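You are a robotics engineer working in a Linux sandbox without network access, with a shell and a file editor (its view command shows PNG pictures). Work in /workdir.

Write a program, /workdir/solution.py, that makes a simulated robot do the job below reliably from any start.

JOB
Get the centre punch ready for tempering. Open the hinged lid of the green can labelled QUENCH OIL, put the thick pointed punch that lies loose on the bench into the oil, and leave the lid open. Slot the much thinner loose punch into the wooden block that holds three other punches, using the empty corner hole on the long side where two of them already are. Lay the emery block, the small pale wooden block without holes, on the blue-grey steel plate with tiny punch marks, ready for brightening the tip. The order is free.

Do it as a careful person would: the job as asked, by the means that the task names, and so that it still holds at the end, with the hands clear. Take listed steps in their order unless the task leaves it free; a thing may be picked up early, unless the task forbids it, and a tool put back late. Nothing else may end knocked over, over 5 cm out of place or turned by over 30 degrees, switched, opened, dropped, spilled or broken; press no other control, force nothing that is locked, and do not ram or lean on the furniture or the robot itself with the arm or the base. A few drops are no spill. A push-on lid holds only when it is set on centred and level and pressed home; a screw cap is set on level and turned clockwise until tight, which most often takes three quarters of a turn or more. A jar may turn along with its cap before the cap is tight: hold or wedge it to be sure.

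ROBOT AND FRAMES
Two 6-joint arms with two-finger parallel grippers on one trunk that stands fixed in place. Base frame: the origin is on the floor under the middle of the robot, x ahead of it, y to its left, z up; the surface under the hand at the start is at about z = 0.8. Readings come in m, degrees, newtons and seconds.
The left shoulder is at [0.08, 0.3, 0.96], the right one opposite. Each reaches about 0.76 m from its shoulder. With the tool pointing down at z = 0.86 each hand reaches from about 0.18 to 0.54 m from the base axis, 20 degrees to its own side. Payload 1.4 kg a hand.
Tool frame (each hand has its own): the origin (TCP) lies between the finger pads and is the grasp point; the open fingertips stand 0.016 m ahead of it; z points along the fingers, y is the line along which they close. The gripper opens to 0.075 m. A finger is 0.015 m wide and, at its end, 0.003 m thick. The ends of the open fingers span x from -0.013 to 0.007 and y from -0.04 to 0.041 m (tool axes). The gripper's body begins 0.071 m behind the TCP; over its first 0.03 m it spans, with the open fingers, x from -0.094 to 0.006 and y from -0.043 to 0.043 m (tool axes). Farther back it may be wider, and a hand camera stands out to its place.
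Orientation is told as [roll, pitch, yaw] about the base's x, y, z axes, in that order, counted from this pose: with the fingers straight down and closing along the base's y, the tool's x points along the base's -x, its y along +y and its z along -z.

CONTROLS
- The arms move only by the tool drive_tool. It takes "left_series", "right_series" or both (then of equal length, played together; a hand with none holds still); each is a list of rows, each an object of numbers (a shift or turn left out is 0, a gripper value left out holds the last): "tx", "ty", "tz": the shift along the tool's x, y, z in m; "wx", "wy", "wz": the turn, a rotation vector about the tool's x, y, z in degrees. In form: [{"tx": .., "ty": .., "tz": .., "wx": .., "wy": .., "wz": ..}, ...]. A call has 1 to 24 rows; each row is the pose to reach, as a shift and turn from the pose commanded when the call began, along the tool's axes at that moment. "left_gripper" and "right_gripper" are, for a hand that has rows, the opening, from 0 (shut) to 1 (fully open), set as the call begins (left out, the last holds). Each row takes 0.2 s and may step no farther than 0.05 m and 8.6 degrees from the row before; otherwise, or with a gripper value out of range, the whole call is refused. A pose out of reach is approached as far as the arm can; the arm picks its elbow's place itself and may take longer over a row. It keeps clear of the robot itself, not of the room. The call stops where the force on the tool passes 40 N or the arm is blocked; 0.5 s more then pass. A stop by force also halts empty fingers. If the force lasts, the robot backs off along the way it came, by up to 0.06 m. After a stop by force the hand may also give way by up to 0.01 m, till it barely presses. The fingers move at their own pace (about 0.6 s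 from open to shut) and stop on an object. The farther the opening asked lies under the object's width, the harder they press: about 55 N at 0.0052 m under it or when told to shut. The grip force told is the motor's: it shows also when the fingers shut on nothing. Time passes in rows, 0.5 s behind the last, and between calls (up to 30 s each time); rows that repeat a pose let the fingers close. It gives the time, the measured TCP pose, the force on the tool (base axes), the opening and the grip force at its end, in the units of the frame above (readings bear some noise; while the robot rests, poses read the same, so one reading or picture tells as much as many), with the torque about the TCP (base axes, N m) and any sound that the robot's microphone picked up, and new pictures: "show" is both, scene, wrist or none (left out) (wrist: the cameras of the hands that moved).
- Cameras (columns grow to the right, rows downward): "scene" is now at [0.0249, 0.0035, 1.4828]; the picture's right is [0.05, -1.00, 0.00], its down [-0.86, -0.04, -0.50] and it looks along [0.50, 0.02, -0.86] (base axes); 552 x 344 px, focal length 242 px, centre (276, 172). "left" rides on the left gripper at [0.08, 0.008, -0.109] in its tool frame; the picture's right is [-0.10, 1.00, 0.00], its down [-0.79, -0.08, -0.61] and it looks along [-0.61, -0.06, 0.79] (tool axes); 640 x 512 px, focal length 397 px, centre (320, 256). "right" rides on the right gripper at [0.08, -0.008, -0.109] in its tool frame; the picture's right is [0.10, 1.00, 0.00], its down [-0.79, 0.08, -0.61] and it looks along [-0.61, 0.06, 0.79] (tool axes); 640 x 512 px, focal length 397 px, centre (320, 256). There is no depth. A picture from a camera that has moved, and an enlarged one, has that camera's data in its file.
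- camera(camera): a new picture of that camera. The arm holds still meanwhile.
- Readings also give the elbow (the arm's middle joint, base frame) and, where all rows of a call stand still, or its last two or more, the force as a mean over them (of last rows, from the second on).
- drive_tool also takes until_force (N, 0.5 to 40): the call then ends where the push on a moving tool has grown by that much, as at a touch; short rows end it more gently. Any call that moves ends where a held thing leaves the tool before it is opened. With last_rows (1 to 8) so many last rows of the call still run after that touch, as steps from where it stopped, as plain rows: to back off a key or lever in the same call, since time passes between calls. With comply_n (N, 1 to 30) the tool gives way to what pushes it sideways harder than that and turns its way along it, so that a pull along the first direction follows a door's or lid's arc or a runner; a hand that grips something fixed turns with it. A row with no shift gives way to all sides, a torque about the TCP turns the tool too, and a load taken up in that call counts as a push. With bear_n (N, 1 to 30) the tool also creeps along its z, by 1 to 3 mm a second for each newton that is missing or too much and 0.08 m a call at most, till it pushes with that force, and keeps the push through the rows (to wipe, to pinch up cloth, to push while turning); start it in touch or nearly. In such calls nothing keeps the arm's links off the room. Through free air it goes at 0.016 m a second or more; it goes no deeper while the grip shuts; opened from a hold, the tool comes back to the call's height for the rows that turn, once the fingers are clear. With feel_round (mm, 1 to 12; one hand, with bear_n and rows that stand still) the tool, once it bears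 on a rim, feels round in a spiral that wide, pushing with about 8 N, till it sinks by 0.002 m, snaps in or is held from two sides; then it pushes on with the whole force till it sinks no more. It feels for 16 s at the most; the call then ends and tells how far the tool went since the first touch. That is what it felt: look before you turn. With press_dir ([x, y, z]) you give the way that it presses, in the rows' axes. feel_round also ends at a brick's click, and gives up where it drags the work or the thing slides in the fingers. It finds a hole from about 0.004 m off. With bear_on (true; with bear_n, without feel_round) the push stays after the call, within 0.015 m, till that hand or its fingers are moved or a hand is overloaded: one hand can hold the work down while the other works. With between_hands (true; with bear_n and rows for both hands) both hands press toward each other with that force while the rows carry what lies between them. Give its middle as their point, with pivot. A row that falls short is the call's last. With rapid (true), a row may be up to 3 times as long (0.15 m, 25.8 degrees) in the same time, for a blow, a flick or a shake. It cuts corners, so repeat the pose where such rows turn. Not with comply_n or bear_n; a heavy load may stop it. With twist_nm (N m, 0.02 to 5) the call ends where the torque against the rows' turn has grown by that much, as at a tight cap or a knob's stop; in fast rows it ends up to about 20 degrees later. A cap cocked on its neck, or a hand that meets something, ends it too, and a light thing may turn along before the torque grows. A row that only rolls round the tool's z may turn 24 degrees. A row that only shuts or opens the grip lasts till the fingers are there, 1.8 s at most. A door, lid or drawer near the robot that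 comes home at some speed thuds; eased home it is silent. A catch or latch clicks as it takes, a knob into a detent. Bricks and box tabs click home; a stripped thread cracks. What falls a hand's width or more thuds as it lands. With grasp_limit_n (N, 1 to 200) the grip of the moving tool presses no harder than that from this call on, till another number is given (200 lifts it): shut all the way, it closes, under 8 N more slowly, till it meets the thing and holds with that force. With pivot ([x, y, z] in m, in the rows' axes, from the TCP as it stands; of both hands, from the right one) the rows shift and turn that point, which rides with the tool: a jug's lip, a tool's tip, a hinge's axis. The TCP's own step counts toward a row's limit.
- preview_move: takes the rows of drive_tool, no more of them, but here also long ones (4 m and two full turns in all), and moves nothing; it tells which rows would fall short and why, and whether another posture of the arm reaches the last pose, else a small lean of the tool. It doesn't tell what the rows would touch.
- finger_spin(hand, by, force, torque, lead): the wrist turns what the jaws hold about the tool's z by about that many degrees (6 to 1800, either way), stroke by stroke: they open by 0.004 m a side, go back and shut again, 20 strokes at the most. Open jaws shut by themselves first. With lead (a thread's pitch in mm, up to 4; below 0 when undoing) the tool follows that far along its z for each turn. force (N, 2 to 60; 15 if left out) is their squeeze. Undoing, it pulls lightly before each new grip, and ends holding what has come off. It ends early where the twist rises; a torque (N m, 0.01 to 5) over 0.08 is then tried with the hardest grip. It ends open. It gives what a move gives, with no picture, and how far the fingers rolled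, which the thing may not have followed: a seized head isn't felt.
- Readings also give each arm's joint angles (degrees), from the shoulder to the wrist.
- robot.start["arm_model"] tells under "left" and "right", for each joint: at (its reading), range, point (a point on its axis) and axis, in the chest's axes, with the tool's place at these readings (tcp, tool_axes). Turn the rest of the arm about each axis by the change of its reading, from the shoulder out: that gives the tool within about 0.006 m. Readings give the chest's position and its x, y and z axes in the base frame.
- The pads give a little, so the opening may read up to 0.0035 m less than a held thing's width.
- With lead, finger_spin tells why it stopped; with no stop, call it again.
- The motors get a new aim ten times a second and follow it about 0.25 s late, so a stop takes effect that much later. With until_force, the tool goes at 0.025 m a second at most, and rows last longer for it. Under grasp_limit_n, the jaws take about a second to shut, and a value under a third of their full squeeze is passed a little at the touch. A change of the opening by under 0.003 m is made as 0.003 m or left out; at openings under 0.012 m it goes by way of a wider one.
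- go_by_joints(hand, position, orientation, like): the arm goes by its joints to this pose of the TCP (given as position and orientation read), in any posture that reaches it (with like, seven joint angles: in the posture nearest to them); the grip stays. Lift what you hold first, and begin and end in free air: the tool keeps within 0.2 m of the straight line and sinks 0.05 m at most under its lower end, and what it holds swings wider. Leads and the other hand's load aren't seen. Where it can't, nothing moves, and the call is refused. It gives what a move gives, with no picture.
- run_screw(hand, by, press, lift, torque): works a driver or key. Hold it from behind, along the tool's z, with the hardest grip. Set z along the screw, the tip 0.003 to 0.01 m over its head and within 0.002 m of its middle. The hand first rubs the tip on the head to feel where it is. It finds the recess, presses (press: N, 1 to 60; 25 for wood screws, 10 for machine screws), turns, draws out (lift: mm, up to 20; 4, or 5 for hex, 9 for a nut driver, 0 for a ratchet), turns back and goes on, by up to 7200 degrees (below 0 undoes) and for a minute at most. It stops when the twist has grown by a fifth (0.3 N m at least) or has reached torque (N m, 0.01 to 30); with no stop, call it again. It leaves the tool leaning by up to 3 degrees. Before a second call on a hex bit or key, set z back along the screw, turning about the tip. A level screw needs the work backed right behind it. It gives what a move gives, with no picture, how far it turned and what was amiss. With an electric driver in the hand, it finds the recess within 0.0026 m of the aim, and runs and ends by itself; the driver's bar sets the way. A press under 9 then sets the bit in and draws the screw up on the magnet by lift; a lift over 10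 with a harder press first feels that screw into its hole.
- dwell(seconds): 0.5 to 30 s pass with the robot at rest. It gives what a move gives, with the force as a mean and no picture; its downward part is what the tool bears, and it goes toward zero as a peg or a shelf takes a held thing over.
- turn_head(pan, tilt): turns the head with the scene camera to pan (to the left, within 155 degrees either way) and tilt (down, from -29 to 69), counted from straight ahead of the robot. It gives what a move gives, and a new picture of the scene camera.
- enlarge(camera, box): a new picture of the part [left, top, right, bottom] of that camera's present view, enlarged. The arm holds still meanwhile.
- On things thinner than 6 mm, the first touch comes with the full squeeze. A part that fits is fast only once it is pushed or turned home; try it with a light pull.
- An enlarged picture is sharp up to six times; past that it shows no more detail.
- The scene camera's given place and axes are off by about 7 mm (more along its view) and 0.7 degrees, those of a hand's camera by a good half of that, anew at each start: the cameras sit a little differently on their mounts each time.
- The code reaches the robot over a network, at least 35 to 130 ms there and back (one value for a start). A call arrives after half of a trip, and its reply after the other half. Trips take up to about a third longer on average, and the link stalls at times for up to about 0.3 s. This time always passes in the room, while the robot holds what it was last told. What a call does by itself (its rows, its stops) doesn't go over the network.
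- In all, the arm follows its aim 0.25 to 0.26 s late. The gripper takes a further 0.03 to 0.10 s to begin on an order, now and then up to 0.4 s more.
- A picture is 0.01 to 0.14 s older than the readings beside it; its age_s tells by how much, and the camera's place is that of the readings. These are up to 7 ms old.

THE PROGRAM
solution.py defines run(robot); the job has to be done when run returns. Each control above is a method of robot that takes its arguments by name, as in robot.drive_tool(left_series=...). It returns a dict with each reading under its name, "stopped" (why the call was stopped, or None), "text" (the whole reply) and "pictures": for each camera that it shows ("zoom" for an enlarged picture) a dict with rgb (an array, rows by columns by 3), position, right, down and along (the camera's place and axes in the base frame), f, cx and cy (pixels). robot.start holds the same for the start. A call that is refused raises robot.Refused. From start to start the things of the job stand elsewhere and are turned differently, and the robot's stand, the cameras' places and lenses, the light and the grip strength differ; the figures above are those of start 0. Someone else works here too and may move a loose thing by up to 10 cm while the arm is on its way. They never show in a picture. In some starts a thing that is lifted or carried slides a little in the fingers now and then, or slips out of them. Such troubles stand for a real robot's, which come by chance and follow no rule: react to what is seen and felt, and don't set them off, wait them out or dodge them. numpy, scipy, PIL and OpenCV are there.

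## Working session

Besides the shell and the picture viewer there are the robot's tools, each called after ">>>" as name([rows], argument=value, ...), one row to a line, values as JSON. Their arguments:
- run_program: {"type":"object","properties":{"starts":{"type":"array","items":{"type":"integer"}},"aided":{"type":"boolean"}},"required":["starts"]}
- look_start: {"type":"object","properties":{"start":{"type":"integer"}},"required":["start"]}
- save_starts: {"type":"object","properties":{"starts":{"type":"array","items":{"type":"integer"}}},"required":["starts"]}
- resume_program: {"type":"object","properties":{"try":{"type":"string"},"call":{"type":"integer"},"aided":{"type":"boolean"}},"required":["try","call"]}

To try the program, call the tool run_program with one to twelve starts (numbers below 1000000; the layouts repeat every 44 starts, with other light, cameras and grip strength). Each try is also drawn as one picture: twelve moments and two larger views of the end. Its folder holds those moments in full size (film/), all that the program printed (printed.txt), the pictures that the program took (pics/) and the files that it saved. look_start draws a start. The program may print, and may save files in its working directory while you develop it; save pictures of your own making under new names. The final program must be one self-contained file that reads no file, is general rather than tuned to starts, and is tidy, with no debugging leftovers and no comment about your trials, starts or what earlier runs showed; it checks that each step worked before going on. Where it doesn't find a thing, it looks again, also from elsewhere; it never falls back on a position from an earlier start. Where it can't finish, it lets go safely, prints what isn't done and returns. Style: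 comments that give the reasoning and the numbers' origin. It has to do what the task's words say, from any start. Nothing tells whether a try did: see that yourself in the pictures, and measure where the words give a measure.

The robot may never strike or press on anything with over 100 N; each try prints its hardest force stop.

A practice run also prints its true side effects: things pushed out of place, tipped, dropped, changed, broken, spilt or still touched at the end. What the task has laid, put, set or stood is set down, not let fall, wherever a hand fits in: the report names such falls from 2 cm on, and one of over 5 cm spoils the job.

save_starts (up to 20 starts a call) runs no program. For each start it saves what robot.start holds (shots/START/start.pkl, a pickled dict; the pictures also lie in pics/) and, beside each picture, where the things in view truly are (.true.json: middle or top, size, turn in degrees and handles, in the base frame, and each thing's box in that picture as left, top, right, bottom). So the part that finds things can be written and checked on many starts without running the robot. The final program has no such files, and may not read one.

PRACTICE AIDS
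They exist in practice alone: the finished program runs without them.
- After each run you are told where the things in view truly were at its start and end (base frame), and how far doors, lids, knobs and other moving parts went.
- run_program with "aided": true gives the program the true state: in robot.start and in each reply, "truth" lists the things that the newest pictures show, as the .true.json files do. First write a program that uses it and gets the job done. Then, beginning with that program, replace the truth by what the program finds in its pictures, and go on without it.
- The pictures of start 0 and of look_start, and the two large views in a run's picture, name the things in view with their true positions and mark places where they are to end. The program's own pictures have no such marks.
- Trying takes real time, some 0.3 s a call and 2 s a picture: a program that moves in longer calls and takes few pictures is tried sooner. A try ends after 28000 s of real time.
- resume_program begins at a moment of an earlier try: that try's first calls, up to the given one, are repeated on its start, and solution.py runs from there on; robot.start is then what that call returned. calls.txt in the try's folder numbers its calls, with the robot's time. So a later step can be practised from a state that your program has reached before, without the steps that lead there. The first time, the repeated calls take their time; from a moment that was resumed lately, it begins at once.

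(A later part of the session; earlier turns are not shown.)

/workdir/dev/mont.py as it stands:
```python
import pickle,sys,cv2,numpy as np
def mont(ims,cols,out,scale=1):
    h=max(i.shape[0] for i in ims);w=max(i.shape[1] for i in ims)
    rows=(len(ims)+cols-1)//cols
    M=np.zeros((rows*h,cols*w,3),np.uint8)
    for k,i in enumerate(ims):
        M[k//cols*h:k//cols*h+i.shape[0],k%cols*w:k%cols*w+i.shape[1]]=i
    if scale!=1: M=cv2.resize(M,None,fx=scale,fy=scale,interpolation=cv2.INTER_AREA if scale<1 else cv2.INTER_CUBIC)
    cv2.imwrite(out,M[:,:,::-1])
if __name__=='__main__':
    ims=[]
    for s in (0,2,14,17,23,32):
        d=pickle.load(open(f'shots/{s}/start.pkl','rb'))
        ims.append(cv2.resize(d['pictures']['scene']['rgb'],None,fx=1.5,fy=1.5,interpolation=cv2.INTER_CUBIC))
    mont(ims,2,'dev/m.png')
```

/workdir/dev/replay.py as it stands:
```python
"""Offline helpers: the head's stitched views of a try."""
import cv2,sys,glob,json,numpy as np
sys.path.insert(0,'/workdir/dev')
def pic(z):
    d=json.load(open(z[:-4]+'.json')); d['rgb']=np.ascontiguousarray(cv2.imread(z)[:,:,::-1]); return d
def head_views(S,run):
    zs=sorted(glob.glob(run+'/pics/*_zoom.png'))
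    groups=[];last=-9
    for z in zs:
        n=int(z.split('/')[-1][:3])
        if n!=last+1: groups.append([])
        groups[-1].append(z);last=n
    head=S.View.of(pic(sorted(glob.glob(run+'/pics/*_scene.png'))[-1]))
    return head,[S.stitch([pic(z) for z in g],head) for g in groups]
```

>>> run_program(starts=[72,116,78,79,80,81,82,83,84,85,86,87])

```text
start 72: the program ran to its end; ended at 373 s after 180 calls; force stops 0; side effects: none; picture: runs/037_start72/film.png
truly, at the start (base frame, m): quench can lid middle [0.512, 0.301, 0.986], turned to -0.0 degrees (shut 0.0, open 105.0); stout centre punch middle [0.429, 0.146, 0.811], turned 134.0 degrees; oil quench can middle [0.511, 0.303, 0.89], turned 20.0 degrees; medium pin punch middle [0.373, 0.442, 0.807], turned -168.0 degrees; emery block middle [0.413, -0.022, 0.811], turned 82.0 degrees; scribed steel plate middle [0.693, 0.221, 0.806], turned -48.0 degrees; punch block middle [0.53, 0.46, 0.83], turned -90.0 degrees; long flat-nosed punch middle [0.572, 0.481, 0.887], turned -17.0 degrees; abrasives drawer middle [0.52, 0.07, 0.692], slid to 0.0 (shut 0.0, open 0.33); rusty steel plate middle [0.76, -0.385, 0.805], turned -2.0 degrees; forge gas knob middle [0.787, -0.138, 0.835], turned to 0.0 degrees (shut 0.0, open 160.0); punch drawer middle [0.52, 0.639, 0.692], slid to 0.0 (shut 0.0, open 0.33)
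truly, at the end (base frame, m): quench can lid middle [0.485, 0.376, 1.042], turned to 105.0 degrees (shut 0.0, open 105.0); stout centre punch middle [0.51, 0.302, 0.842], turned -135.0 degrees; oil quench can middle [0.511, 0.303, 0.89], turned 20.0 degrees; medium pin punch middle [0.481, 0.441, 0.872], turned 52.0 degrees; second punch block hole top [0.488, 0.439, 0.812], turned -90.0 degrees; emery block middle [0.694, 0.22, 0.823], turned -168.0 degrees; scribed steel plate middle [0.693, 0.221, 0.806], turned -48.0 degrees; medium flat-nosed punch middle [0.53, 0.439, 0.877], turned -36.0 degrees; punch block middle [0.53, 0.46, 0.83], turned -90.0 degrees; long flat-nosed punch middle [0.572, 0.481, 0.887], turned -33.0 degrees
truly, parts that move: quench can lid turns from 0 (shut) to 105 (open) degrees: -0 at the start, -0 to 105 on the way, 105 at the end; abrasives drawer slides from 0 (shut) to 330 (open) mm: 0 at the start, 0 to 0 on the way, 0 at the end; forge gas knob turns from 0 (shut) to 160 (open) degrees: 0 at the start, 0 to 0 on the way, 0 at the end; punch drawer slides from 0 (shut) to 330 (open) mm: 0 at the start, 0 to 0 on the way, 0 at the end; forge door turns from 0 (shut) to 110 (open) degrees: 0 at the start, 0 to 0 on the way, 0 at the end; spark button slides from 0 (shut) to 6 (open) mm: -0 at the start, -0 to -0 on the way, -0 at the end
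The job is done.

start 116: the program ran to its end; ended at 372 s after 178 calls; force stops 0; side effects: none; picture: runs/037_start116/film.png
truly, at the start (base frame, m): quench can lid middle [0.512, 0.301, 0.986], turned to -0.0 degrees (shut 0.0, open 105.0); stout centre punch middle [0.429, 0.146, 0.811], turned 134.0 degrees; oil quench can middle [0.511, 0.303, 0.89], turned 20.0 degrees; medium pin punch middle [0.373, 0.442, 0.807], turned -168.0 degrees; emery block middle [0.413, -0.022, 0.811], turned 82.0 degrees; scribed steel plate middle [0.693, 0.221, 0.806], turned -48.0 degrees; punch block middle [0.53, 0.46, 0.83], turned -90.0 degrees; long flat-nosed punch middle [0.572, 0.481, 0.887], turned -17.0 degrees; abrasives drawer middle [0.52, 0.07, 0.692], slid to 0.0 (shut 0.0, open 0.33); rusty steel plate middle [0.76, -0.385, 0.805], turned -2.0 degrees; forge gas knob middle [0.787, -0.138, 0.835], turned to 0.0 degrees (shut 0.0, open 160.0); punch drawer middle [0.52, 0.639, 0.692], slid to 0.0 (shut 0.0, open 0.33)
truly, at the end (base frame, m): quench can lid middle [0.485, 0.376, 1.042], turned to 105.0 degrees (shut 0.0, open 105.0); stout centre punch middle [0.51, 0.302, 0.843], turned -113.0 degrees; oil quench can middle [0.511, 0.303, 0.89], turned 20.0 degrees; medium pin punch middle [0.485, 0.443, 0.872], turned 16.0 degrees; second punch block hole top [0.488, 0.439, 0.812], turned -90.0 degrees; emery block middle [0.691, 0.22, 0.823], turned -168.0 degrees; scribed steel plate middle [0.693, 0.221, 0.806], turned -48.0 degrees; medium flat-nosed punch middle [0.53, 0.439, 0.877], turned -23.0 degrees; punch block middle [0.53, 0.46, 0.83], turned -90.0 degrees; long flat-nosed punch middle [0.572, 0.481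, 0.887], turned -26.0 degrees
truly, parts that move: quench can lid turns from 0 (shut) to 105 (open) degrees: -0 at the start, -0 to 105 on the way, 105 at the end; abrasives drawer slides from 0 (shut) to 330 (open) mm: 0 at the start, 0 to 0 on the way, 0 at the end; forge gas knob turns from 0 (shut) to 160 (open) degrees: 0 at the start, 0 to 0 on the way, 0 at the end; punch drawer slides from 0 (shut) to 330 (open) mm: 0 at the start, 0 to 0 on the way, 0 at the end; spark button slides from 0 (shut) to 6 (open) mm: -0 at the start, -0 to -0 on the way, -0 at the end; forge door turns from 0 (shut) to 110 (open) degrees: 0 at the start, 0 to 0 on the way, 0 at the end
The job is done.

start 78: the program ran to its end; ended at 420 s after 240 calls; force stops 0; side effects: none; picture: runs/037_start78/film.png
truly, at the start (base frame, m): quench can lid middle [0.56, 0.096, 0.986], turned to -0.0 degrees (shut 0.0, open 105.0); stout centre punch middle [0.452, 0.07, 0.811], turned 75.0 degrees; oil quench can middle [0.562, 0.096, 0.89], turned -93.0 degrees; medium pin punch middle [0.479, 0.2, 0.807], turned 20.0 degrees; second punch block hole top [0.538, 0.289, 0.812], turned -90.0 degrees; emery block middle [0.556, -0.253, 0.811], turned 150.0 degrees; scribed steel plate middle [0.708, -0.089, 0.806], turned -69.0 degrees; medium flat-nosed punch middle [0.58, 0.289, 0.877], turned -7.0 degrees; punch block middle [0.58, 0.31, 0.83], turned -90.0 degrees; short flat-nosed punch middle [0.622, 0.289, 0.872], turned -18.0 degrees; long flat-nosed punch middle [0.622, 0.331, 0.887], turned -17.0 degrees; punch drawer middle [0.57, 0.489, 0.692], slid to 0.0 (shut 0.0, open 0.33); abrasives drawer middle [0.57, -0.08, 0.692], slid to 0.0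 (shut 0.0, open 0.33); wire brush middle [0.817, 0.409, 0.814], turned -86.0 degrees; forge gas knob middle [0.837, -0.288, 0.835], turned to 0.0 degrees (shut 0.0, open 160.0)
truly, at the end (base frame, m): quench can lid middle [0.639, 0.092, 1.042], turned to 105.0 degrees (shut 0.0, open 105.0); stout centre punch middle [0.581, 0.098, 0.861], turned -172.0 degrees; oil quench can middle [0.562, 0.096, 0.89], turned -93.0 degrees; medium pin punch middle [0.533, 0.291, 0.872], turned 23.0 degrees; second punch block hole top [0.538, 0.289, 0.812], turned -90.0 degrees; emery block middle [0.708, -0.091, 0.823], turned -159.0 degrees; scribed steel plate middle [0.708, -0.089, 0.806], turned -69.0 degrees; vice jaw middle [0.39, 0.875, 0.87], slid to 0.0 (shut 0.0, open 0.08)
truly, parts that move: quench can lid turns from 0 (shut) to 105 (open) degrees: -0 at the start, -0 to 105 on the way, 105 at the end; punch drawer slides from 0 (shut) to 330 (open) mm: 0 at the start, 0 to 0 on the way, 0 at the end; abrasives drawer slides from 0 (shut) to 330 (open) mm: 0 at the start, 0 to 0 on the way, 0 at the end; forge gas knob turns from 0 (shut) to 160 (open) degrees: 0 at the start, 0 to 0 on the way, 0 at the end; vice screw bar turns from 0 (shut) to 200 (open) degrees: 0 at the start, 0 to 0 on the way, 0 at the end; vice jaw slides from 0 (shut) to 80 (open) mm: 0 at the start, 0 to 0 on the way, 0 at the end; bench grinder switch turns from -7 (shut) to 7 (open) degrees: -7 at the start, -7 to -7 on the way, -7 at the end; forge door turns from 0 (shut) to 110 (open) degrees: 0 at the start, 0 to 0 on the way, 0 at the end
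Looking again: the emery block is not where it was
The job is done.

start 79: the program ran to its end; ended at 377 s after 195 calls; force stops 0; side effects: none; picture: runs/037_start79/film.png
truly, at the start (base frame, m): quench can lid middle [0.612, 0.186, 0.986], turned to -0.0 degrees (shut 0.0, open 105.0); stout centre punch middle [0.401, 0.003, 0.811], turned 133.0 degrees; oil quench can middle [0.614, 0.186, 0.89], turned -91.0 degrees; medium pin punch middle [0.369, 0.252, 0.807], turned -146.0 degrees; second punch block hole top [0.488, 0.289, 0.812], turned -90.0 degrees; emery block middle [0.423, -0.218, 0.811], turned -72.0 degrees; scribed steel plate middle [0.657, 0.055, 0.806], turned 19.0 degrees; medium flat-nosed punch middle [0.53, 0.289, 0.877], turned -7.0 degrees; punch block middle [0.53, 0.31, 0.83], turned -90.0 degrees; short flat-nosed punch middle [0.572, 0.289, 0.872], turned -18.0 degrees; long flat-nosed punch middle [0.572, 0.331, 0.887], turned -17.0 degrees; punch drawer middle [0.52, 0.489, 0.692], slid to 0.0 (shut 0.0, open 0.33); abrasives drawer middle [0.52, -0.08, 0.692], slid to 0.0 (shut 0.0, open 0.33); wire brush middle [0.767, 0.409, 0.814], turned -86.0 degrees; forge gas knob middle [0.787, -0.288, 0.835], turned to 0.0 degrees (shut 0.0, open 160.0); rusty steel plate middle [0.76, -0.535, 0.805], turned -2.0 degrees
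truly, at the end (base frame, m): quench can lid middle [0.691, 0.184, 1.042], turned to 105.0 degrees (shut 0.0, open 105.0); oil quench can middle [0.614, 0.186, 0.89], turned -91.0 degrees; medium pin punch middle [0.483, 0.284, 0.872], turned 146.0 degrees; second punch block hole top [0.488, 0.289, 0.812], turned -90.0 degrees; emery block middle [0.655, 0.054, 0.823], turned -1.0 degrees; scribed steel plate middle [0.657, 0.055, 0.806], turned 19.0 degrees; vice jaw middle [0.34, 0.875, 0.87], slid to 0.0 (shut 0.0, open 0.08)
truly, parts that move: quench can lid turns from 0 (shut) to 105 (open) degrees: -0 at the start, -0 to 105 on the way, 105 at the end; punch drawer slides from 0 (shut) to 330 (open) mm: 0 at the start, 0 to 0 on the way, 0 at the end; abrasives drawer slides from 0 (shut) to 330 (open) mm: 0 at the start, 0 to 0 on the way, 0 at the end; forge gas knob turns from 0 (shut) to 160 (open) degrees: 0 at the start, 0 to 0 on the way, 0 at the end; vice screw bar turns from 0 (shut) to 200 (open) degrees: 0 at the start, 0 to 0 on the way, 0 at the end; vice jaw slides from 0 (shut) to 80 (open) mm: 0 at the start, 0 to 0 on the way, 0 at the end; spark button slides from 0 (shut) to 6 (open) mm: -0 at the start, -0 to -0 on the way, -0 at the end; forge door turns from 0 (shut) to 110 (open) degrees: 0 at the start, 0 to 0 on the way, 0 at the end
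The job is done.

start 80: the program ran to its end; ended at 407 s after 224 calls; force stops 0; side effects: none; picture: runs/037_start80/film.png
truly, at the start (base frame, m): quench can lid middle [0.677, 0.027, 0.986], turned to -0.0 degrees (shut 0.0, open 105.0); stout centre punch middle [0.474, -0.023, 0.811], turned 23.0 degrees; oil quench can middle [0.677, 0.029, 0.89], turned -4.0 degrees; medium pin punch middle [0.54, 0.07, 0.807], turned -1.0 degrees; second punch block hole top [0.538, 0.189, 0.812], turned -90.0 degrees; emery block middle [0.471, -0.212, 0.811], turned -64.0 degrees; scribed steel plate middle [0.643, -0.124, 0.806], turned 6.0 degrees; punch block middle [0.58, 0.21, 0.83], turned -90.0 degrees; medium flat-nosed punch middle [0.58, 0.189, 0.877], turned -7.0 degrees; long flat-nosed punch middle [0.622, 0.231, 0.887], turned -17.0 degrees; short flat-nosed punch middle [0.622, 0.189, 0.872], turned -18.0 degrees; punch drawer middle [0.57, 0.389, 0.692], slid to 0.0 (shut 0.0, open 0.33); abrasives drawer middle [0.57, -0.18, 0.692], slid to 0.0 (shut 0.0, open 0.33); wire brush middle [0.817, 0.309, 0.814], turned -86.0 degrees; beeswax tin middle [0.75, 0.55, 0.811], turned -90.0 degrees
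truly, at the end (base frame, m): quench can lid middle [0.682, 0.106, 1.042], turned to 105.0 degrees (shut 0.0, open 105.0); stout centre punch middle [0.68, 0.008, 0.862], turned 102.0 degrees; oil quench can middle [0.677, 0.029, 0.89], turned -4.0 degrees; medium pin punch middle [0.533, 0.192, 0.872], turned 62.0 degrees; second punch block hole top [0.538, 0.189, 0.812], turned -90.0 degrees; emery block middle [0.64, -0.124, 0.823], turned 6.0 degrees; scribed steel plate middle [0.643, -0.124, 0.806], turned 6.0 degrees; vice screw bar middle [0.315, 0.775, 0.846], turned to 0.0 degrees (shut 0.0, open 200.0); vice jaw middle [0.39, 0.775, 0.87], slid to 0.0 (shut 0.0, open 0.08)
truly, parts that move: quench can lid turns from 0 (shut) to 105 (open) degrees: -0 at the start, -0 to 105 on the way, 105 at the end; punch drawer slides from 0 (shut) to 330 (open) mm: 0 at the start, 0 to 0 on the way, 0 at the end; abrasives drawer slides from 0 (shut) to 330 (open) mm: 0 at the start, 0 to 0 on the way, 0 at the end; vice screw bar turns from 0 (shut) to 200 (open) degrees: 0 at the start, 0 to 0 on the way, 0 at the end; vice jaw slides from 0 (shut) to 80 (open) mm: 0 at the start, 0 to 0 on the way, 0 at the end; bench grinder switch turns from -7 (shut) to 7 (open) degrees: -7 at the start, -7 to -7 on the way, -7 at the end; forge gas knob turns from 0 (shut) to 160 (open) degrees: 0 at the start, 0 to 0 on the way, 0 at the end; spark button slides from 0 (shut) to 6 (open) mm: -0 at the start, -0 to -0 on the way, -0 at the end
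The job is done.

start 81: the program ran to its end; ended at 392 s after 198 calls; force stops 0; side effects: none; picture: runs/037_start81/film.png
truly, at the start (base frame, m): quench can lid middle [0.574, 0.068, 0.986], turned to -0.0 degrees (shut 0.0, open 105.0); stout centre punch middle [0.537, -0.069, 0.811], turned -66.0 degrees; oil quench can middle [0.576, 0.068, 0.89], turned -95.0 degrees; medium pin punch middle [0.411, 0.05, 0.807], turned -40.0 degrees; second punch block hole top [0.488, 0.239, 0.812], turned -90.0 degrees; emery block middle [0.392, -0.233, 0.811], turned -20.0 degrees; scribed steel plate middle [0.654, -0.199, 0.806], turned 101.0 degrees; medium flat-nosed punch middle [0.53, 0.239, 0.877], turned -7.0 degrees; punch block middle [0.53, 0.26, 0.83], turned -90.0 degrees; long flat-nosed punch middle [0.572, 0.281, 0.887], turned -17.0 degrees; short flat-nosed punch middle [0.572, 0.239, 0.872], turned -18.0 degrees; punch drawer middle [0.52, 0.439, 0.692], slid to 0.0 (shut 0.0, open 0.33); abrasives drawer middle [0.52, -0.13, 0.692], slid to 0.0 (shut 0.0, open 0.33); wire brush middle [0.767, 0.359, 0.814], turned -86.0 degrees; forge gas knob middle [0.787, -0.338, 0.835], turned to 0.0 degrees (shut 0.0, open 160.0); beeswax tin middle [0.7, 0.6, 0.811], turned -90.0 degrees
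truly, at the end (base frame, m): quench can lid middle [0.653, 0.061, 1.042], turned to 105.0 degrees (shut 0.0, open 105.0); oil quench can middle [0.576, 0.068, 0.89], turned -95.0 degrees; medium pin punch middle [0.483, 0.232, 0.872], turned 96.0 degrees; second punch block hole top [0.488, 0.239, 0.812], turned -90.0 degrees; emery block middle [0.653, -0.198, 0.823], turned -39.0 degrees; scribed steel plate middle [0.654, -0.199, 0.806], turned 101.0 degrees; vice screw bar middle [0.265, 0.825, 0.846], turned to 0.0 degrees (shut 0.0, open 200.0); vice jaw middle [0.34, 0.825, 0.87], slid to 0.0 (shut 0.0, open 0.08)
truly, parts that move: quench can lid turns from 0 (shut) to 105 (open) degrees: -0 at the start, -0 to 105 on the way, 105 at the end; punch drawer slides from 0 (shut) to 330 (open) mm: 0 at the start, 0 to 0 on the way, 0 at the end; abrasives drawer slides from 0 (shut) to 330 (open) mm: 0 at the start, 0 to 0 on the way, 0 at the end; forge gas knob turns from 0 (shut) to 160 (open) degrees: 0 at the start, 0 to 0 on the way, 0 at the end; vice screw bar turns from 0 (shut) to 200 (open) degrees: 0 at the start, 0 to 0 on the way, 0 at the end; vice jaw slides from 0 (shut) to 80 (open) mm: 0 at the start, 0 to 0 on the way, 0 at the end; bench grinder wheels turns from 0 (shut) to 180 (open) degrees: 0 at the start, 0 to 0 on the way, 0 at the end; forge door turns from 0 (shut) to 110 (open) degrees: 0 at the start, 0 to 0 on the way, 0 at the end
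The job is done.

start 82: the program ran to its end; ended at 434 s after 228 calls; force stops 0; side effects: none; picture: runs/037_start82/film.png
truly, at the start (base frame, m): quench can lid middle [0.528, 0.039, 0.986], turned to -0.0 degrees (shut 0.0, open 105.0); stout centre punch middle [0.368, -0.029, 0.811], turned -135.0 degrees; oil quench can middle [0.528, 0.037, 0.89], turned -177.0 degrees; medium pin punch middle [0.432, 0.17, 0.807], turned 26.0 degrees; second punch block hole top [0.488, 0.239, 0.812], turned -90.0 degrees; emery block middle [0.569, -0.284, 0.811], turned -53.0 degrees; scribed steel plate middle [0.725, -0.122, 0.806], turned -43.0 degrees; medium flat-nosed punch middle [0.53, 0.239, 0.877], turned -7.0 degrees; punch block middle [0.53, 0.26, 0.83], turned -90.0 degrees; long flat-nosed punch middle [0.572, 0.281, 0.887], turned -17.0 degrees; short flat-nosed punch middle [0.572, 0.239, 0.872], turned -18.0 degrees; punch drawer middle [0.52, 0.439, 0.692], slid to 0.0 (shut 0.0, open 0.33); abrasives drawer middle [0.52, -0.13, 0.692], slid to 0.0 (shut 0.0, open 0.33); wire brush middle [0.767, 0.359, 0.814], turned -86.0 degrees; forge gas knob middle [0.787, -0.338, 0.835], turned to 0.0 degrees (shut 0.0, open 160.0)
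truly, at the end (base frame, m): quench can lid middle [0.532, -0.04, 1.042], turned to 105.0 degrees (shut 0.0, open 105.0); stout centre punch middle [0.526, 0.038, 0.866], turned -113.0 degrees; oil quench can middle [0.528, 0.037, 0.89], turned -177.0 degrees; medium pin punch middle [0.484, 0.241, 0.872], turned 30.0 degrees; second punch block hole top [0.488, 0.239, 0.812], turned -90.0 degrees; emery block middle [0.723, -0.121, 0.823], turned -1.0 degrees; scribed steel plate middle [0.725, -0.122, 0.806], turned -43.0 degrees; vice jaw middle [0.34, 0.825, 0.87], slid to 0.0 (shut 0.0, open 0.08); vice screw bar middle [0.265, 0.825, 0.846], turned to 0.0 degrees (shut 0.0, open 200.0)
truly, parts that move: quench can lid turns from 0 (shut) to 105 (open) degrees: -0 at the start, -0 to 105 on the way, 105 at the end; punch drawer slides from 0 (shut) to 330 (open) mm: 0 at the start, 0 to 0 on the way, 0 at the end; abrasives drawer slides from 0 (shut) to 330 (open) mm: 0 at the start, 0 to 0 on the way, 0 at the end; forge gas knob turns from 0 (shut) to 160 (open) degrees: 0 at the start, 0 to 0 on the way, 0 at the end; vice screw bar turns from 0 (shut) to 200 (open) degrees: 0 at the start, 0 to 0 on the way, 0 at the end; vice jaw slides from 0 (shut) to 80 (open) mm: 0 at the start, 0 to 0 on the way, 0 at the end; forge door turns from 0 (shut) to 110 (open) degrees: 0 at the start, 0 to 0 on the way, 0 at the end; spark button slides from 0 (shut) to 6 (open) mm: -0 at the start, -0 to -0 on the way, -0 at the end
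The job is done.

start 83: the program ran to its end; ended at 484 s after 249 calls; force stops 0; side effects: none; picture: runs/037_start83/film.png
truly, at the start (base frame, m): quench can lid middle [0.462, 0.029, 0.986], turned to -0.0 degrees (shut 0.0, open 105.0); stout centre punch middle [0.343, -0.076, 0.811], turned -178.0 degrees; oil quench can middle [0.464, 0.029, 0.89], turned -95.0 degrees; medium pin punch middle [0.348, 0.048, 0.807], turned -68.0 degrees; second punch block hole top [0.388, 0.239, 0.812], turned -90.0 degrees; emery block middle [0.497, -0.242, 0.811], turned 150.0 degrees; scribed steel plate middle [0.608, -0.004, 0.806], turned 48.0 degrees; medium flat-nosed punch middle [0.43, 0.239, 0.877], turned -7.0 degrees; punch block middle [0.43, 0.26, 0.83], turned -90.0 degrees; long flat-nosed punch middle [0.472, 0.281, 0.887], turned -17.0 degrees; short flat-nosed punch middle [0.472, 0.239, 0.872], turned -18.0 degrees; abrasives drawer middle [0.42, -0.13, 0.692], slid to 0.0 (shut 0.0, open 0.33); punch drawer middle [0.42, 0.439, 0.692], slid to 0.0 (shut 0.0, open 0.33); forge gas knob middle [0.687, -0.338, 0.835], turned to 0.0 degrees (shut 0.0, open 160.0); wire brush middle [0.667, 0.359, 0.814], turned -86.0 degrees; forge door middle [0.758, -0.395, 0.982], turned to 0.0 degrees (shut 0.0, open 110.0)
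truly, at the end (base frame, m): quench can lid middle [0.541, 0.023, 1.042], turned to 105.0 degrees (shut 0.0, open 105.0); stout centre punch middle [0.46, 0.03, 0.843], turned -127.0 degrees; oil quench can middle [0.464, 0.029, 0.89], turned -94.0 degrees; medium pin punch middle [0.382, 0.242, 0.872], turned 28.0 degrees; emery block middle [0.611, -0.003, 0.823], turned -132.0 degrees; scribed steel plate middle [0.608, -0.004, 0.806], turned 48.0 degrees; abrasives drawer middle [0.42, -0.13, 0.692], slid to 0.0 (shut 0.0, open 0.33); short flat-nosed punch middle [0.472, 0.239, 0.872], turned -20.0 degrees; medium flat-nosed punch middle [0.43, 0.239, 0.877], turned -31.0 degrees; rubbing stone middle [0.78, 0.157, 0.805], turned -87.0 degrees; long flat-nosed punch middle [0.472, 0.281, 0.887], turned -80.0 degrees; water quench pot middle [0.885, -0.145, 0.883], turned -70.0 degrees; punch block middle [0.43, 0.26, 0.83], turned -90.0 degrees; forge door middle [0.758, -0.395, 0.982], turned to 0.0 degrees (shut 0.0, open 110.0); felt wax pad middle [0.53, 0.69, 0.813]; wire brush middle [0.667, 0.359, 0.814], turned -86.0 degrees
truly, parts that move: quench can lid turns from 0 (shut) to 105 (open) degrees: -0 at the start, -0 to 105 on the way, 105 at the end; abrasives drawer slides from 0 (shut) to 330 (open) mm: 0 at the start, 0 to 0 on the way, 0 at the end; punch drawer slides from 0 (shut) to 330 (open) mm: 0 at the start, 0 to 0 on the way, 0 at the end; forge gas knob turns from 0 (shut) to 160 (open) degrees: 0 at the start, 0 to 0 on the way, 0 at the end; forge door turns from 0 (shut) to 110 (open) degrees: 0 at the start, 0 to 0 on the way, 0 at the end; bench grinder switch turns from -7 (shut) to 7 (open) degrees: -7 at the start, -7 to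 -7 on the way, -7 at the end; spark button slides from 0 (shut) to 6 (open) mm: -0 at the start, -0 to -0 on the way, -0 at the end
The job is done.

start 84: the program ran to its end; ended at 430 s after 223 calls; force stops 0; side effects: none; picture: runs/037_start84/film.png
truly, at the start (base frame, m): quench can lid middle [0.661, 0.046, 0.986], turned to -0.0 degrees (shut 0.0, open 105.0); stout centre punch middle [0.434, -0.087, 0.811], turned 174.0 degrees; oil quench can middle [0.661, 0.044, 0.89], turned 170.0 degrees; medium pin punch middle [0.47, 0.06, 0.807], turned -13.0 degrees; second punch block hole top [0.488, 0.239, 0.812], turned -90.0 degrees; emery block middle [0.394, -0.244, 0.811], turned -107.0 degrees; scribed steel plate middle [0.636, -0.098, 0.806], turned 10.0 degrees; medium flat-nosed punch middle [0.53, 0.239, 0.877], turned -7.0 degrees; punch block middle [0.53, 0.26, 0.83], turned -90.0 degrees; long flat-nosed punch middle [0.572, 0.281, 0.887], turned -17.0 degrees; short flat-nosed punch middle [0.572, 0.239, 0.872], turned -18.0 degrees; punch drawer middle [0.52, 0.439, 0.692], slid to 0.0 (shut 0.0, open 0.33); abrasives drawer middle [0.52, -0.13, 0.692], slid to 0.0 (shut 0.0, open 0.33); wire brush middle [0.767, 0.359, 0.814], turned -86.0 degrees; forge gas knob middle [0.787, -0.338, 0.835], turned to 0.0 degrees (shut 0.0, open 160.0); beeswax tin middle [0.7, 0.6, 0.811], turned -90.0 degrees
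truly, at the end (base frame, m): quench can lid middle [0.648, -0.032, 1.042], turned to 105.0 degrees (shut 0.0, open 105.0); oil quench can middle [0.661, 0.044, 0.89], turned 170.0 degrees; medium pin punch middle [0.482, 0.242, 0.872], turned -92.0 degrees; second punch block hole top [0.488, 0.239, 0.812], turned -90.0 degrees; emery block middle [0.637, -0.099, 0.823], turned -170.0 degrees; scribed steel plate middle [0.636, -0.098, 0.806], turned 10.0 degrees; long flat-nosed punch middle [0.572, 0.281, 0.887], turned -18.0 degrees; short flat-nosed punch middle [0.572, 0.239, 0.872], turned -34.0 degrees; medium flat-nosed punch middle [0.53, 0.239, 0.877], turned -29.0 degrees; punch block middle [0.53, 0.26, 0.83], turned -90.0 degrees; wire brush middle [0.767, 0.359, 0.814], turned -86.0 degrees; punch drawer middle [0.52, 0.439, 0.692], slid to 0.0 (shut 0.0, open 0.33); rubbing stone middle [0.88, 0.157, 0.805], turned -87.0 degrees; beeswax tin middle [0.7, 0.6, 0.811], turned -90.0 degrees
truly, parts that move: quench can lid turns from 0 (shut) to 105 (open) degrees: -0 at the start, -0 to 105 on the way, 105 at the end; punch drawer slides from 0 (shut) to 330 (open) mm: 0 at the start, 0 to 0 on the way, 0 at the end; abrasives drawer slides from 0 (shut) to 330 (open) mm: 0 at the start, 0 to 0 on the way, 0 at the end; forge gas knob turns from 0 (shut) to 160 (open) degrees: 0 at the start, 0 to 0 on the way, 0 at the end; vice screw bar turns from 0 (shut) to 200 (open) degrees: 0 at the start, 0 to 0 on the way, 0 at the end; vice jaw slides from 0 (shut) to 80 (open) mm: 0 at the start, 0 to 0 on the way, 0 at the end; forge door turns from 0 (shut) to 110 (open) degrees: 0 at the start, 0 to 0 on the way, 0 at the end; spark button slides from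 0 (shut) to 6 (open) mm: -0 at the start, -0 to -0 on the way, -0 at the end
The job is done.

start 85: the program ran to its end; ended at 394 s after 196 calls; force stops 0; side effects: none; picture: runs/037_start85/film.png
truly, at the start (base frame, m): quench can lid middle [0.665, 0.016, 0.986], turned to -0.0 degrees (shut 0.0, open 105.0); stout centre punch middle [0.547, -0.152, 0.811], turned 121.0 degrees; oil quench can middle [0.663, 0.016, 0.89], turned 91.0 degrees; medium pin punch middle [0.383, 0.165, 0.807], turned 127.0 degrees; second punch block hole top [0.488, 0.239, 0.812], turned -90.0 degrees; emery block middle [0.426, -0.165, 0.811], turned 51.0 degrees; scribed steel plate middle [0.682, -0.212, 0.806], turned -85.0 degrees; medium flat-nosed punch middle [0.53, 0.239, 0.877], turned -7.0 degrees; punch block middle [0.53, 0.26, 0.83], turned -90.0 degrees; long flat-nosed punch middle [0.572, 0.281, 0.887], turned -17.0 degrees; short flat-nosed punch middle [0.572, 0.239, 0.872], turned -18.0 degrees; punch drawer middle [0.52, 0.439, 0.692], slid to 0.0 (shut 0.0, open 0.33); abrasives drawer middle [0.52, -0.13, 0.692], slid to 0.0 (shut 0.0, open 0.33); wire brush middle [0.767, 0.359, 0.814], turned -86.0 degrees; forge gas knob middle [0.787, -0.338, 0.835], turned to 0.0 degrees (shut 0.0, open 160.0)
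truly, at the end (base frame, m): quench can lid middle [0.585, 0.016, 1.042], turned to 105.0 degrees (shut 0.0, open 105.0); stout centre punch middle [0.66, 0.004, 0.858], turned -103.0 degrees; oil quench can middle [0.662, 0.017, 0.89], turned 90.0 degrees; medium pin punch middle [0.486, 0.238, 0.872], turned -152.0 degrees; second punch block hole top [0.488, 0.239, 0.812], turned -90.0 degrees; emery block middle [0.682, -0.211, 0.823], turned 46.0 degrees; scribed steel plate middle [0.682, -0.212, 0.806], turned -85.0 degrees; vice screw bar middle [0.265, 0.825, 0.846], turned to 0.0 degrees (shut 0.0, open 200.0); vice jaw middle [0.34, 0.825, 0.87], slid to 0.0 (shut 0.0, open 0.08)
truly, parts that move: quench can lid turns from 0 (shut) to 105 (open) degrees: -0 at the start, -0 to 105 on the way, 105 at the end; punch drawer slides from 0 (shut) to 330 (open) mm: 0 at the start, 0 to 0 on the way, 0 at the end; abrasives drawer slides from 0 (shut) to 330 (open) mm: 0 at the start, 0 to 0 on the way, 0 at the end; forge gas knob turns from 0 (shut) to 160 (open) degrees: 0 at the start, 0 to 0 on the way, 0 at the end; vice screw bar turns from 0 (shut) to 200 (open) degrees: 0 at the start, 0 to 0 on the way, 0 at the end; vice jaw slides from 0 (shut) to 80 (open) mm: 0 at the start, 0 to 0 on the way, 0 at the end; forge door turns from 0 (shut) to 110 (open) degrees: 0 at the start, 0 to 0 on the way, 0 at the end; spark button slides from 0 (shut) to 6 (open) mm: -0 at the start, -0 to -0 on the way, -0 at the end
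The job is done.

start 86: the program ran to its end; ended at 387 s after 205 calls; force stops 0; side effects: none; picture: runs/037_start86/film.png
truly, at the start (base frame, m): quench can lid middle [0.435, 0.265, 0.986], turned to -0.0 degrees (shut 0.0, open 105.0); stout centre punch middle [0.346, 0.168, 0.811], turned -178.0 degrees; oil quench can middle [0.435, 0.263, 0.89], turned -179.0 degrees; medium pin punch middle [0.357, 0.542, 0.807], turned -118.0 degrees; second punch block hole top [0.438, 0.489, 0.812], turned -90.0 degrees; emery block middle [0.541, 0.002, 0.811], turned -38.0 degrees; scribed steel plate middle [0.672, 0.226, 0.806], turned -87.0 degrees; punch block middle [0.48, 0.51, 0.83], turned -90.0 degrees; long flat-nosed punch middle [0.522, 0.531, 0.887], turned -17.0 degrees; rusty steel plate middle [0.71, -0.335, 0.805], turned -2.0 degrees; punch drawer middle [0.47, 0.689, 0.692], slid to 0.0 (shut 0.0, open 0.33); abrasives drawer middle [0.47, 0.12, 0.692], slid to 0.0 (shut 0.0, open 0.33); spark button middle [0.735, -0.15, 0.833], slid to -0.0 (shut 0.0, open 0.006); wire brush middle [0.717, 0.609, 0.814], turned -86.0 degrees; forge gas knob middle [0.737, -0.088, 0.835], turned to 0.0 degrees (shut 0.0, open 160.0); forge door middle [0.808, -0.145, 0.982], turned to 0.0 degrees (shut 0.0, open 110.0)
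truly, at the end (base frame, m): quench can lid middle [0.436, 0.186, 1.042], turned to 105.0 degrees (shut 0.0, open 105.0); stout centre punch middle [0.445, 0.244, 0.862], turned -72.0 degrees; oil quench can middle [0.435, 0.263, 0.89], turned -179.0 degrees; medium pin punch middle [0.434, 0.487, 0.872], turned 32.0 degrees; second punch block hole top [0.438, 0.489, 0.812], turned -90.0 degrees; emery block middle [0.666, 0.227, 0.823], turned -46.0 degrees; scribed steel plate middle [0.672, 0.226, 0.806], turned -87.0 degrees; medium flat-nosed punch middle [0.48, 0.489, 0.877], turned -36.0 degrees; long flat-nosed punch middle [0.522, 0.531, 0.887], turned -46.0 degrees; punch block middle [0.48, 0.51, 0.83], turned -90.0 degrees; short flat-nosed punch middle [0.522, 0.489, 0.872], turned -27.0 degrees
truly, parts that move: quench can lid turns from 0 (shut) to 105 (open) degrees: -0 at the start, -0 to 105 on the way, 105 at the end; punch drawer slides from 0 (shut) to 330 (open) mm: 0 at the start, 0 to 0 on the way, 0 at the end; abrasives drawer slides from 0 (shut) to 330 (open) mm: 0 at the start, 0 to 0 on the way, 0 at the end; spark button slides from 0 (shut) to 6 (open) mm: -0 at the start, -0 to -0 on the way, -0 at the end; forge gas knob turns from 0 (shut) to 160 (open) degrees: 0 at the start, 0 to 0 on the way, 0 at the end; forge door turns from 0 (shut) to 110 (open) degrees: 0 at the start, 0 to 0 on the way, 0 at the end
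The job is done.

start 87: the program ran to its end; ended at 387 s after 200 calls; force stops 0; side effects: none; picture: runs/037_start87/film.png
truly, at the start (base frame, m): quench can lid middle [0.589, 0.06, 0.986], turned to -0.0 degrees (shut 0.0, open 105.0); stout centre punch middle [0.332, -0.143, 0.811], turned -180.0 degrees; oil quench can middle [0.588, 0.062, 0.89], turned 21.0 degrees; medium pin punch middle [0.336, 0.093, 0.807], turned -8.0 degrees; second punch block hole top [0.438, 0.189, 0.812], turned -90.0 degrees; emery block middle [0.391, -0.238, 0.811], turned 61.0 degrees; scribed steel plate middle [0.671, -0.141, 0.806], turned -109.0 degrees; punch block middle [0.48, 0.21, 0.83], turned -90.0 degrees; medium flat-nosed punch middle [0.48, 0.189, 0.877], turned -7.0 degrees; long flat-nosed punch middle [0.522, 0.231, 0.887], turned -17.0 degrees; short flat-nosed punch middle [0.522, 0.189, 0.872], turned -18.0 degrees; punch drawer middle [0.47, 0.389, 0.692], slid to 0.0 (shut 0.0, open 0.33); abrasives drawer middle [0.47, -0.18, 0.692], slid to 0.0 (shut 0.0, open 0.33); wire brush middle [0.717, 0.309, 0.814], turned -86.0 degrees; beeswax tin middle [0.65, 0.55, 0.811], turned -90.0 degrees; felt wax pad middle [0.58, 0.64, 0.813]
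truly, at the end (base frame, m): quench can lid middle [0.56, 0.134, 1.042], turned to 105.0 degrees (shut 0.0, open 105.0); oil quench can middle [0.588, 0.062, 0.89], turned 21.0 degrees; medium pin punch middle [0.433, 0.188, 0.872], turned 22.0 degrees; second punch block hole top [0.438, 0.189, 0.812], turned -90.0 degrees; emery block middle [0.67, -0.144, 0.823], turned 50.0 degrees; scribed steel plate middle [0.671, -0.141, 0.806], turned -109.0 degrees; vice jaw middle [0.29, 0.775, 0.87], slid to 0.0 (shut 0.0, open 0.08); vice screw bar middle [0.215, 0.775, 0.846], turned to 0.0 degrees (shut 0.0, open 200.0)
truly, parts that move: quench can lid turns from 0 (shut) to 105 (open) degrees: -0 at the start, -0 to 105 on the way, 105 at the end; punch drawer slides from 0 (shut) to 330 (open) mm: 0 at the start, 0 to 0 on the way, 0 at the end; abrasives drawer slides from 0 (shut) to 330 (open) mm: 0 at the start, 0 to 0 on the way, 0 at the end; forge door turns from 0 (shut) to 110 (open) degrees: 0 at the start, 0 to 0 on the way, 0 at the end; vice jaw slides from 0 (shut) to 80 (open) mm: 0 at the start, 0 to 0 on the way, 0 at the end; vice screw bar turns from 0 (shut) to 200 (open) degrees: 0 at the start, 0 to 0 on the way, 0 at the end; forge gas knob turns from 0 (shut) to 160 (open) degrees: 0 at the start, 0 to 0 on the way, 0 at the end; bench grinder wheels turns from 0 (shut) to 180 (open) degrees: 0 at the start, 0 to 0 on the way, 0 at the end
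The job is done.
```

```bash
cd /workdir; cp solution.py dev/final_v2.py; python3 dev/lint.py; awk 'length>120' solution.py | wc -l; grep -nE "open\(|pickle|truth|imwrite|DEV|start [0-9]" solution.py | grep -v "lid_is_open\|def open_lid"; cmp solution.py runs/037_start87/solution.py && echo "same as the last run"; python3 - <<'EOF'
import cv2,glob,sys
sys.path.insert(0,'/workdir/dev')
from mont import mont
import final_v2 as S
from replay import *
ims=[]
for s in (72,79,81,84,87,116):
    head,views=head_views(S,f'runs/037_start{s}')
    v=views[-1]; ims.append(cv2.resize(v.rgb,None,fx=420/v.rgb.shape[1],fy=420/v.rgb.shape[1],interpolation=cv2.INTER_AREA))
mont(ims,3,'/tmp/ends.png')
EOF
```

```text
unused def __getitem__
undefined set()
attr never read set()
0
same as the last run
```

View /tmp/ends.png

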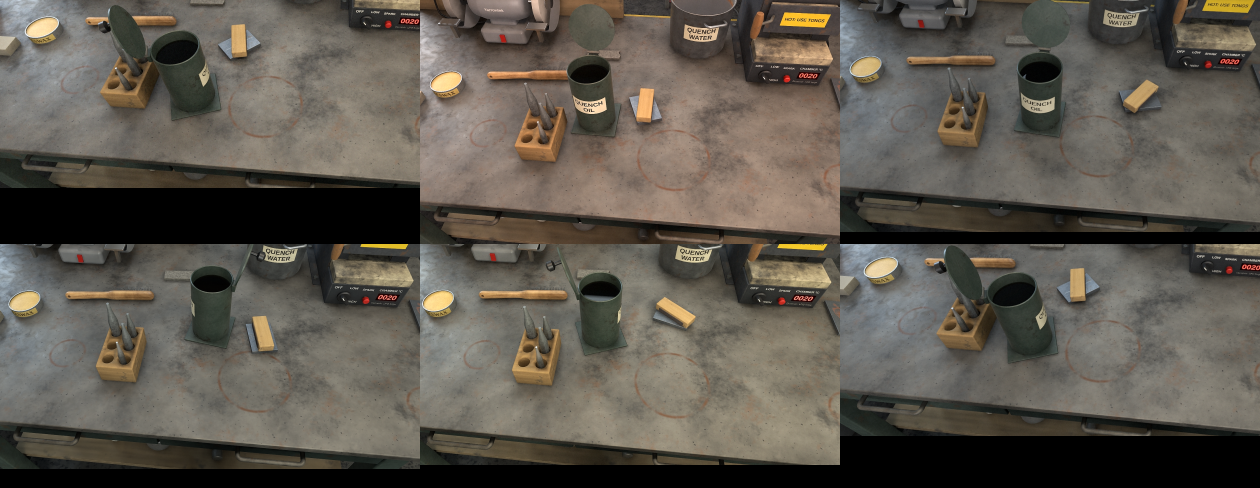

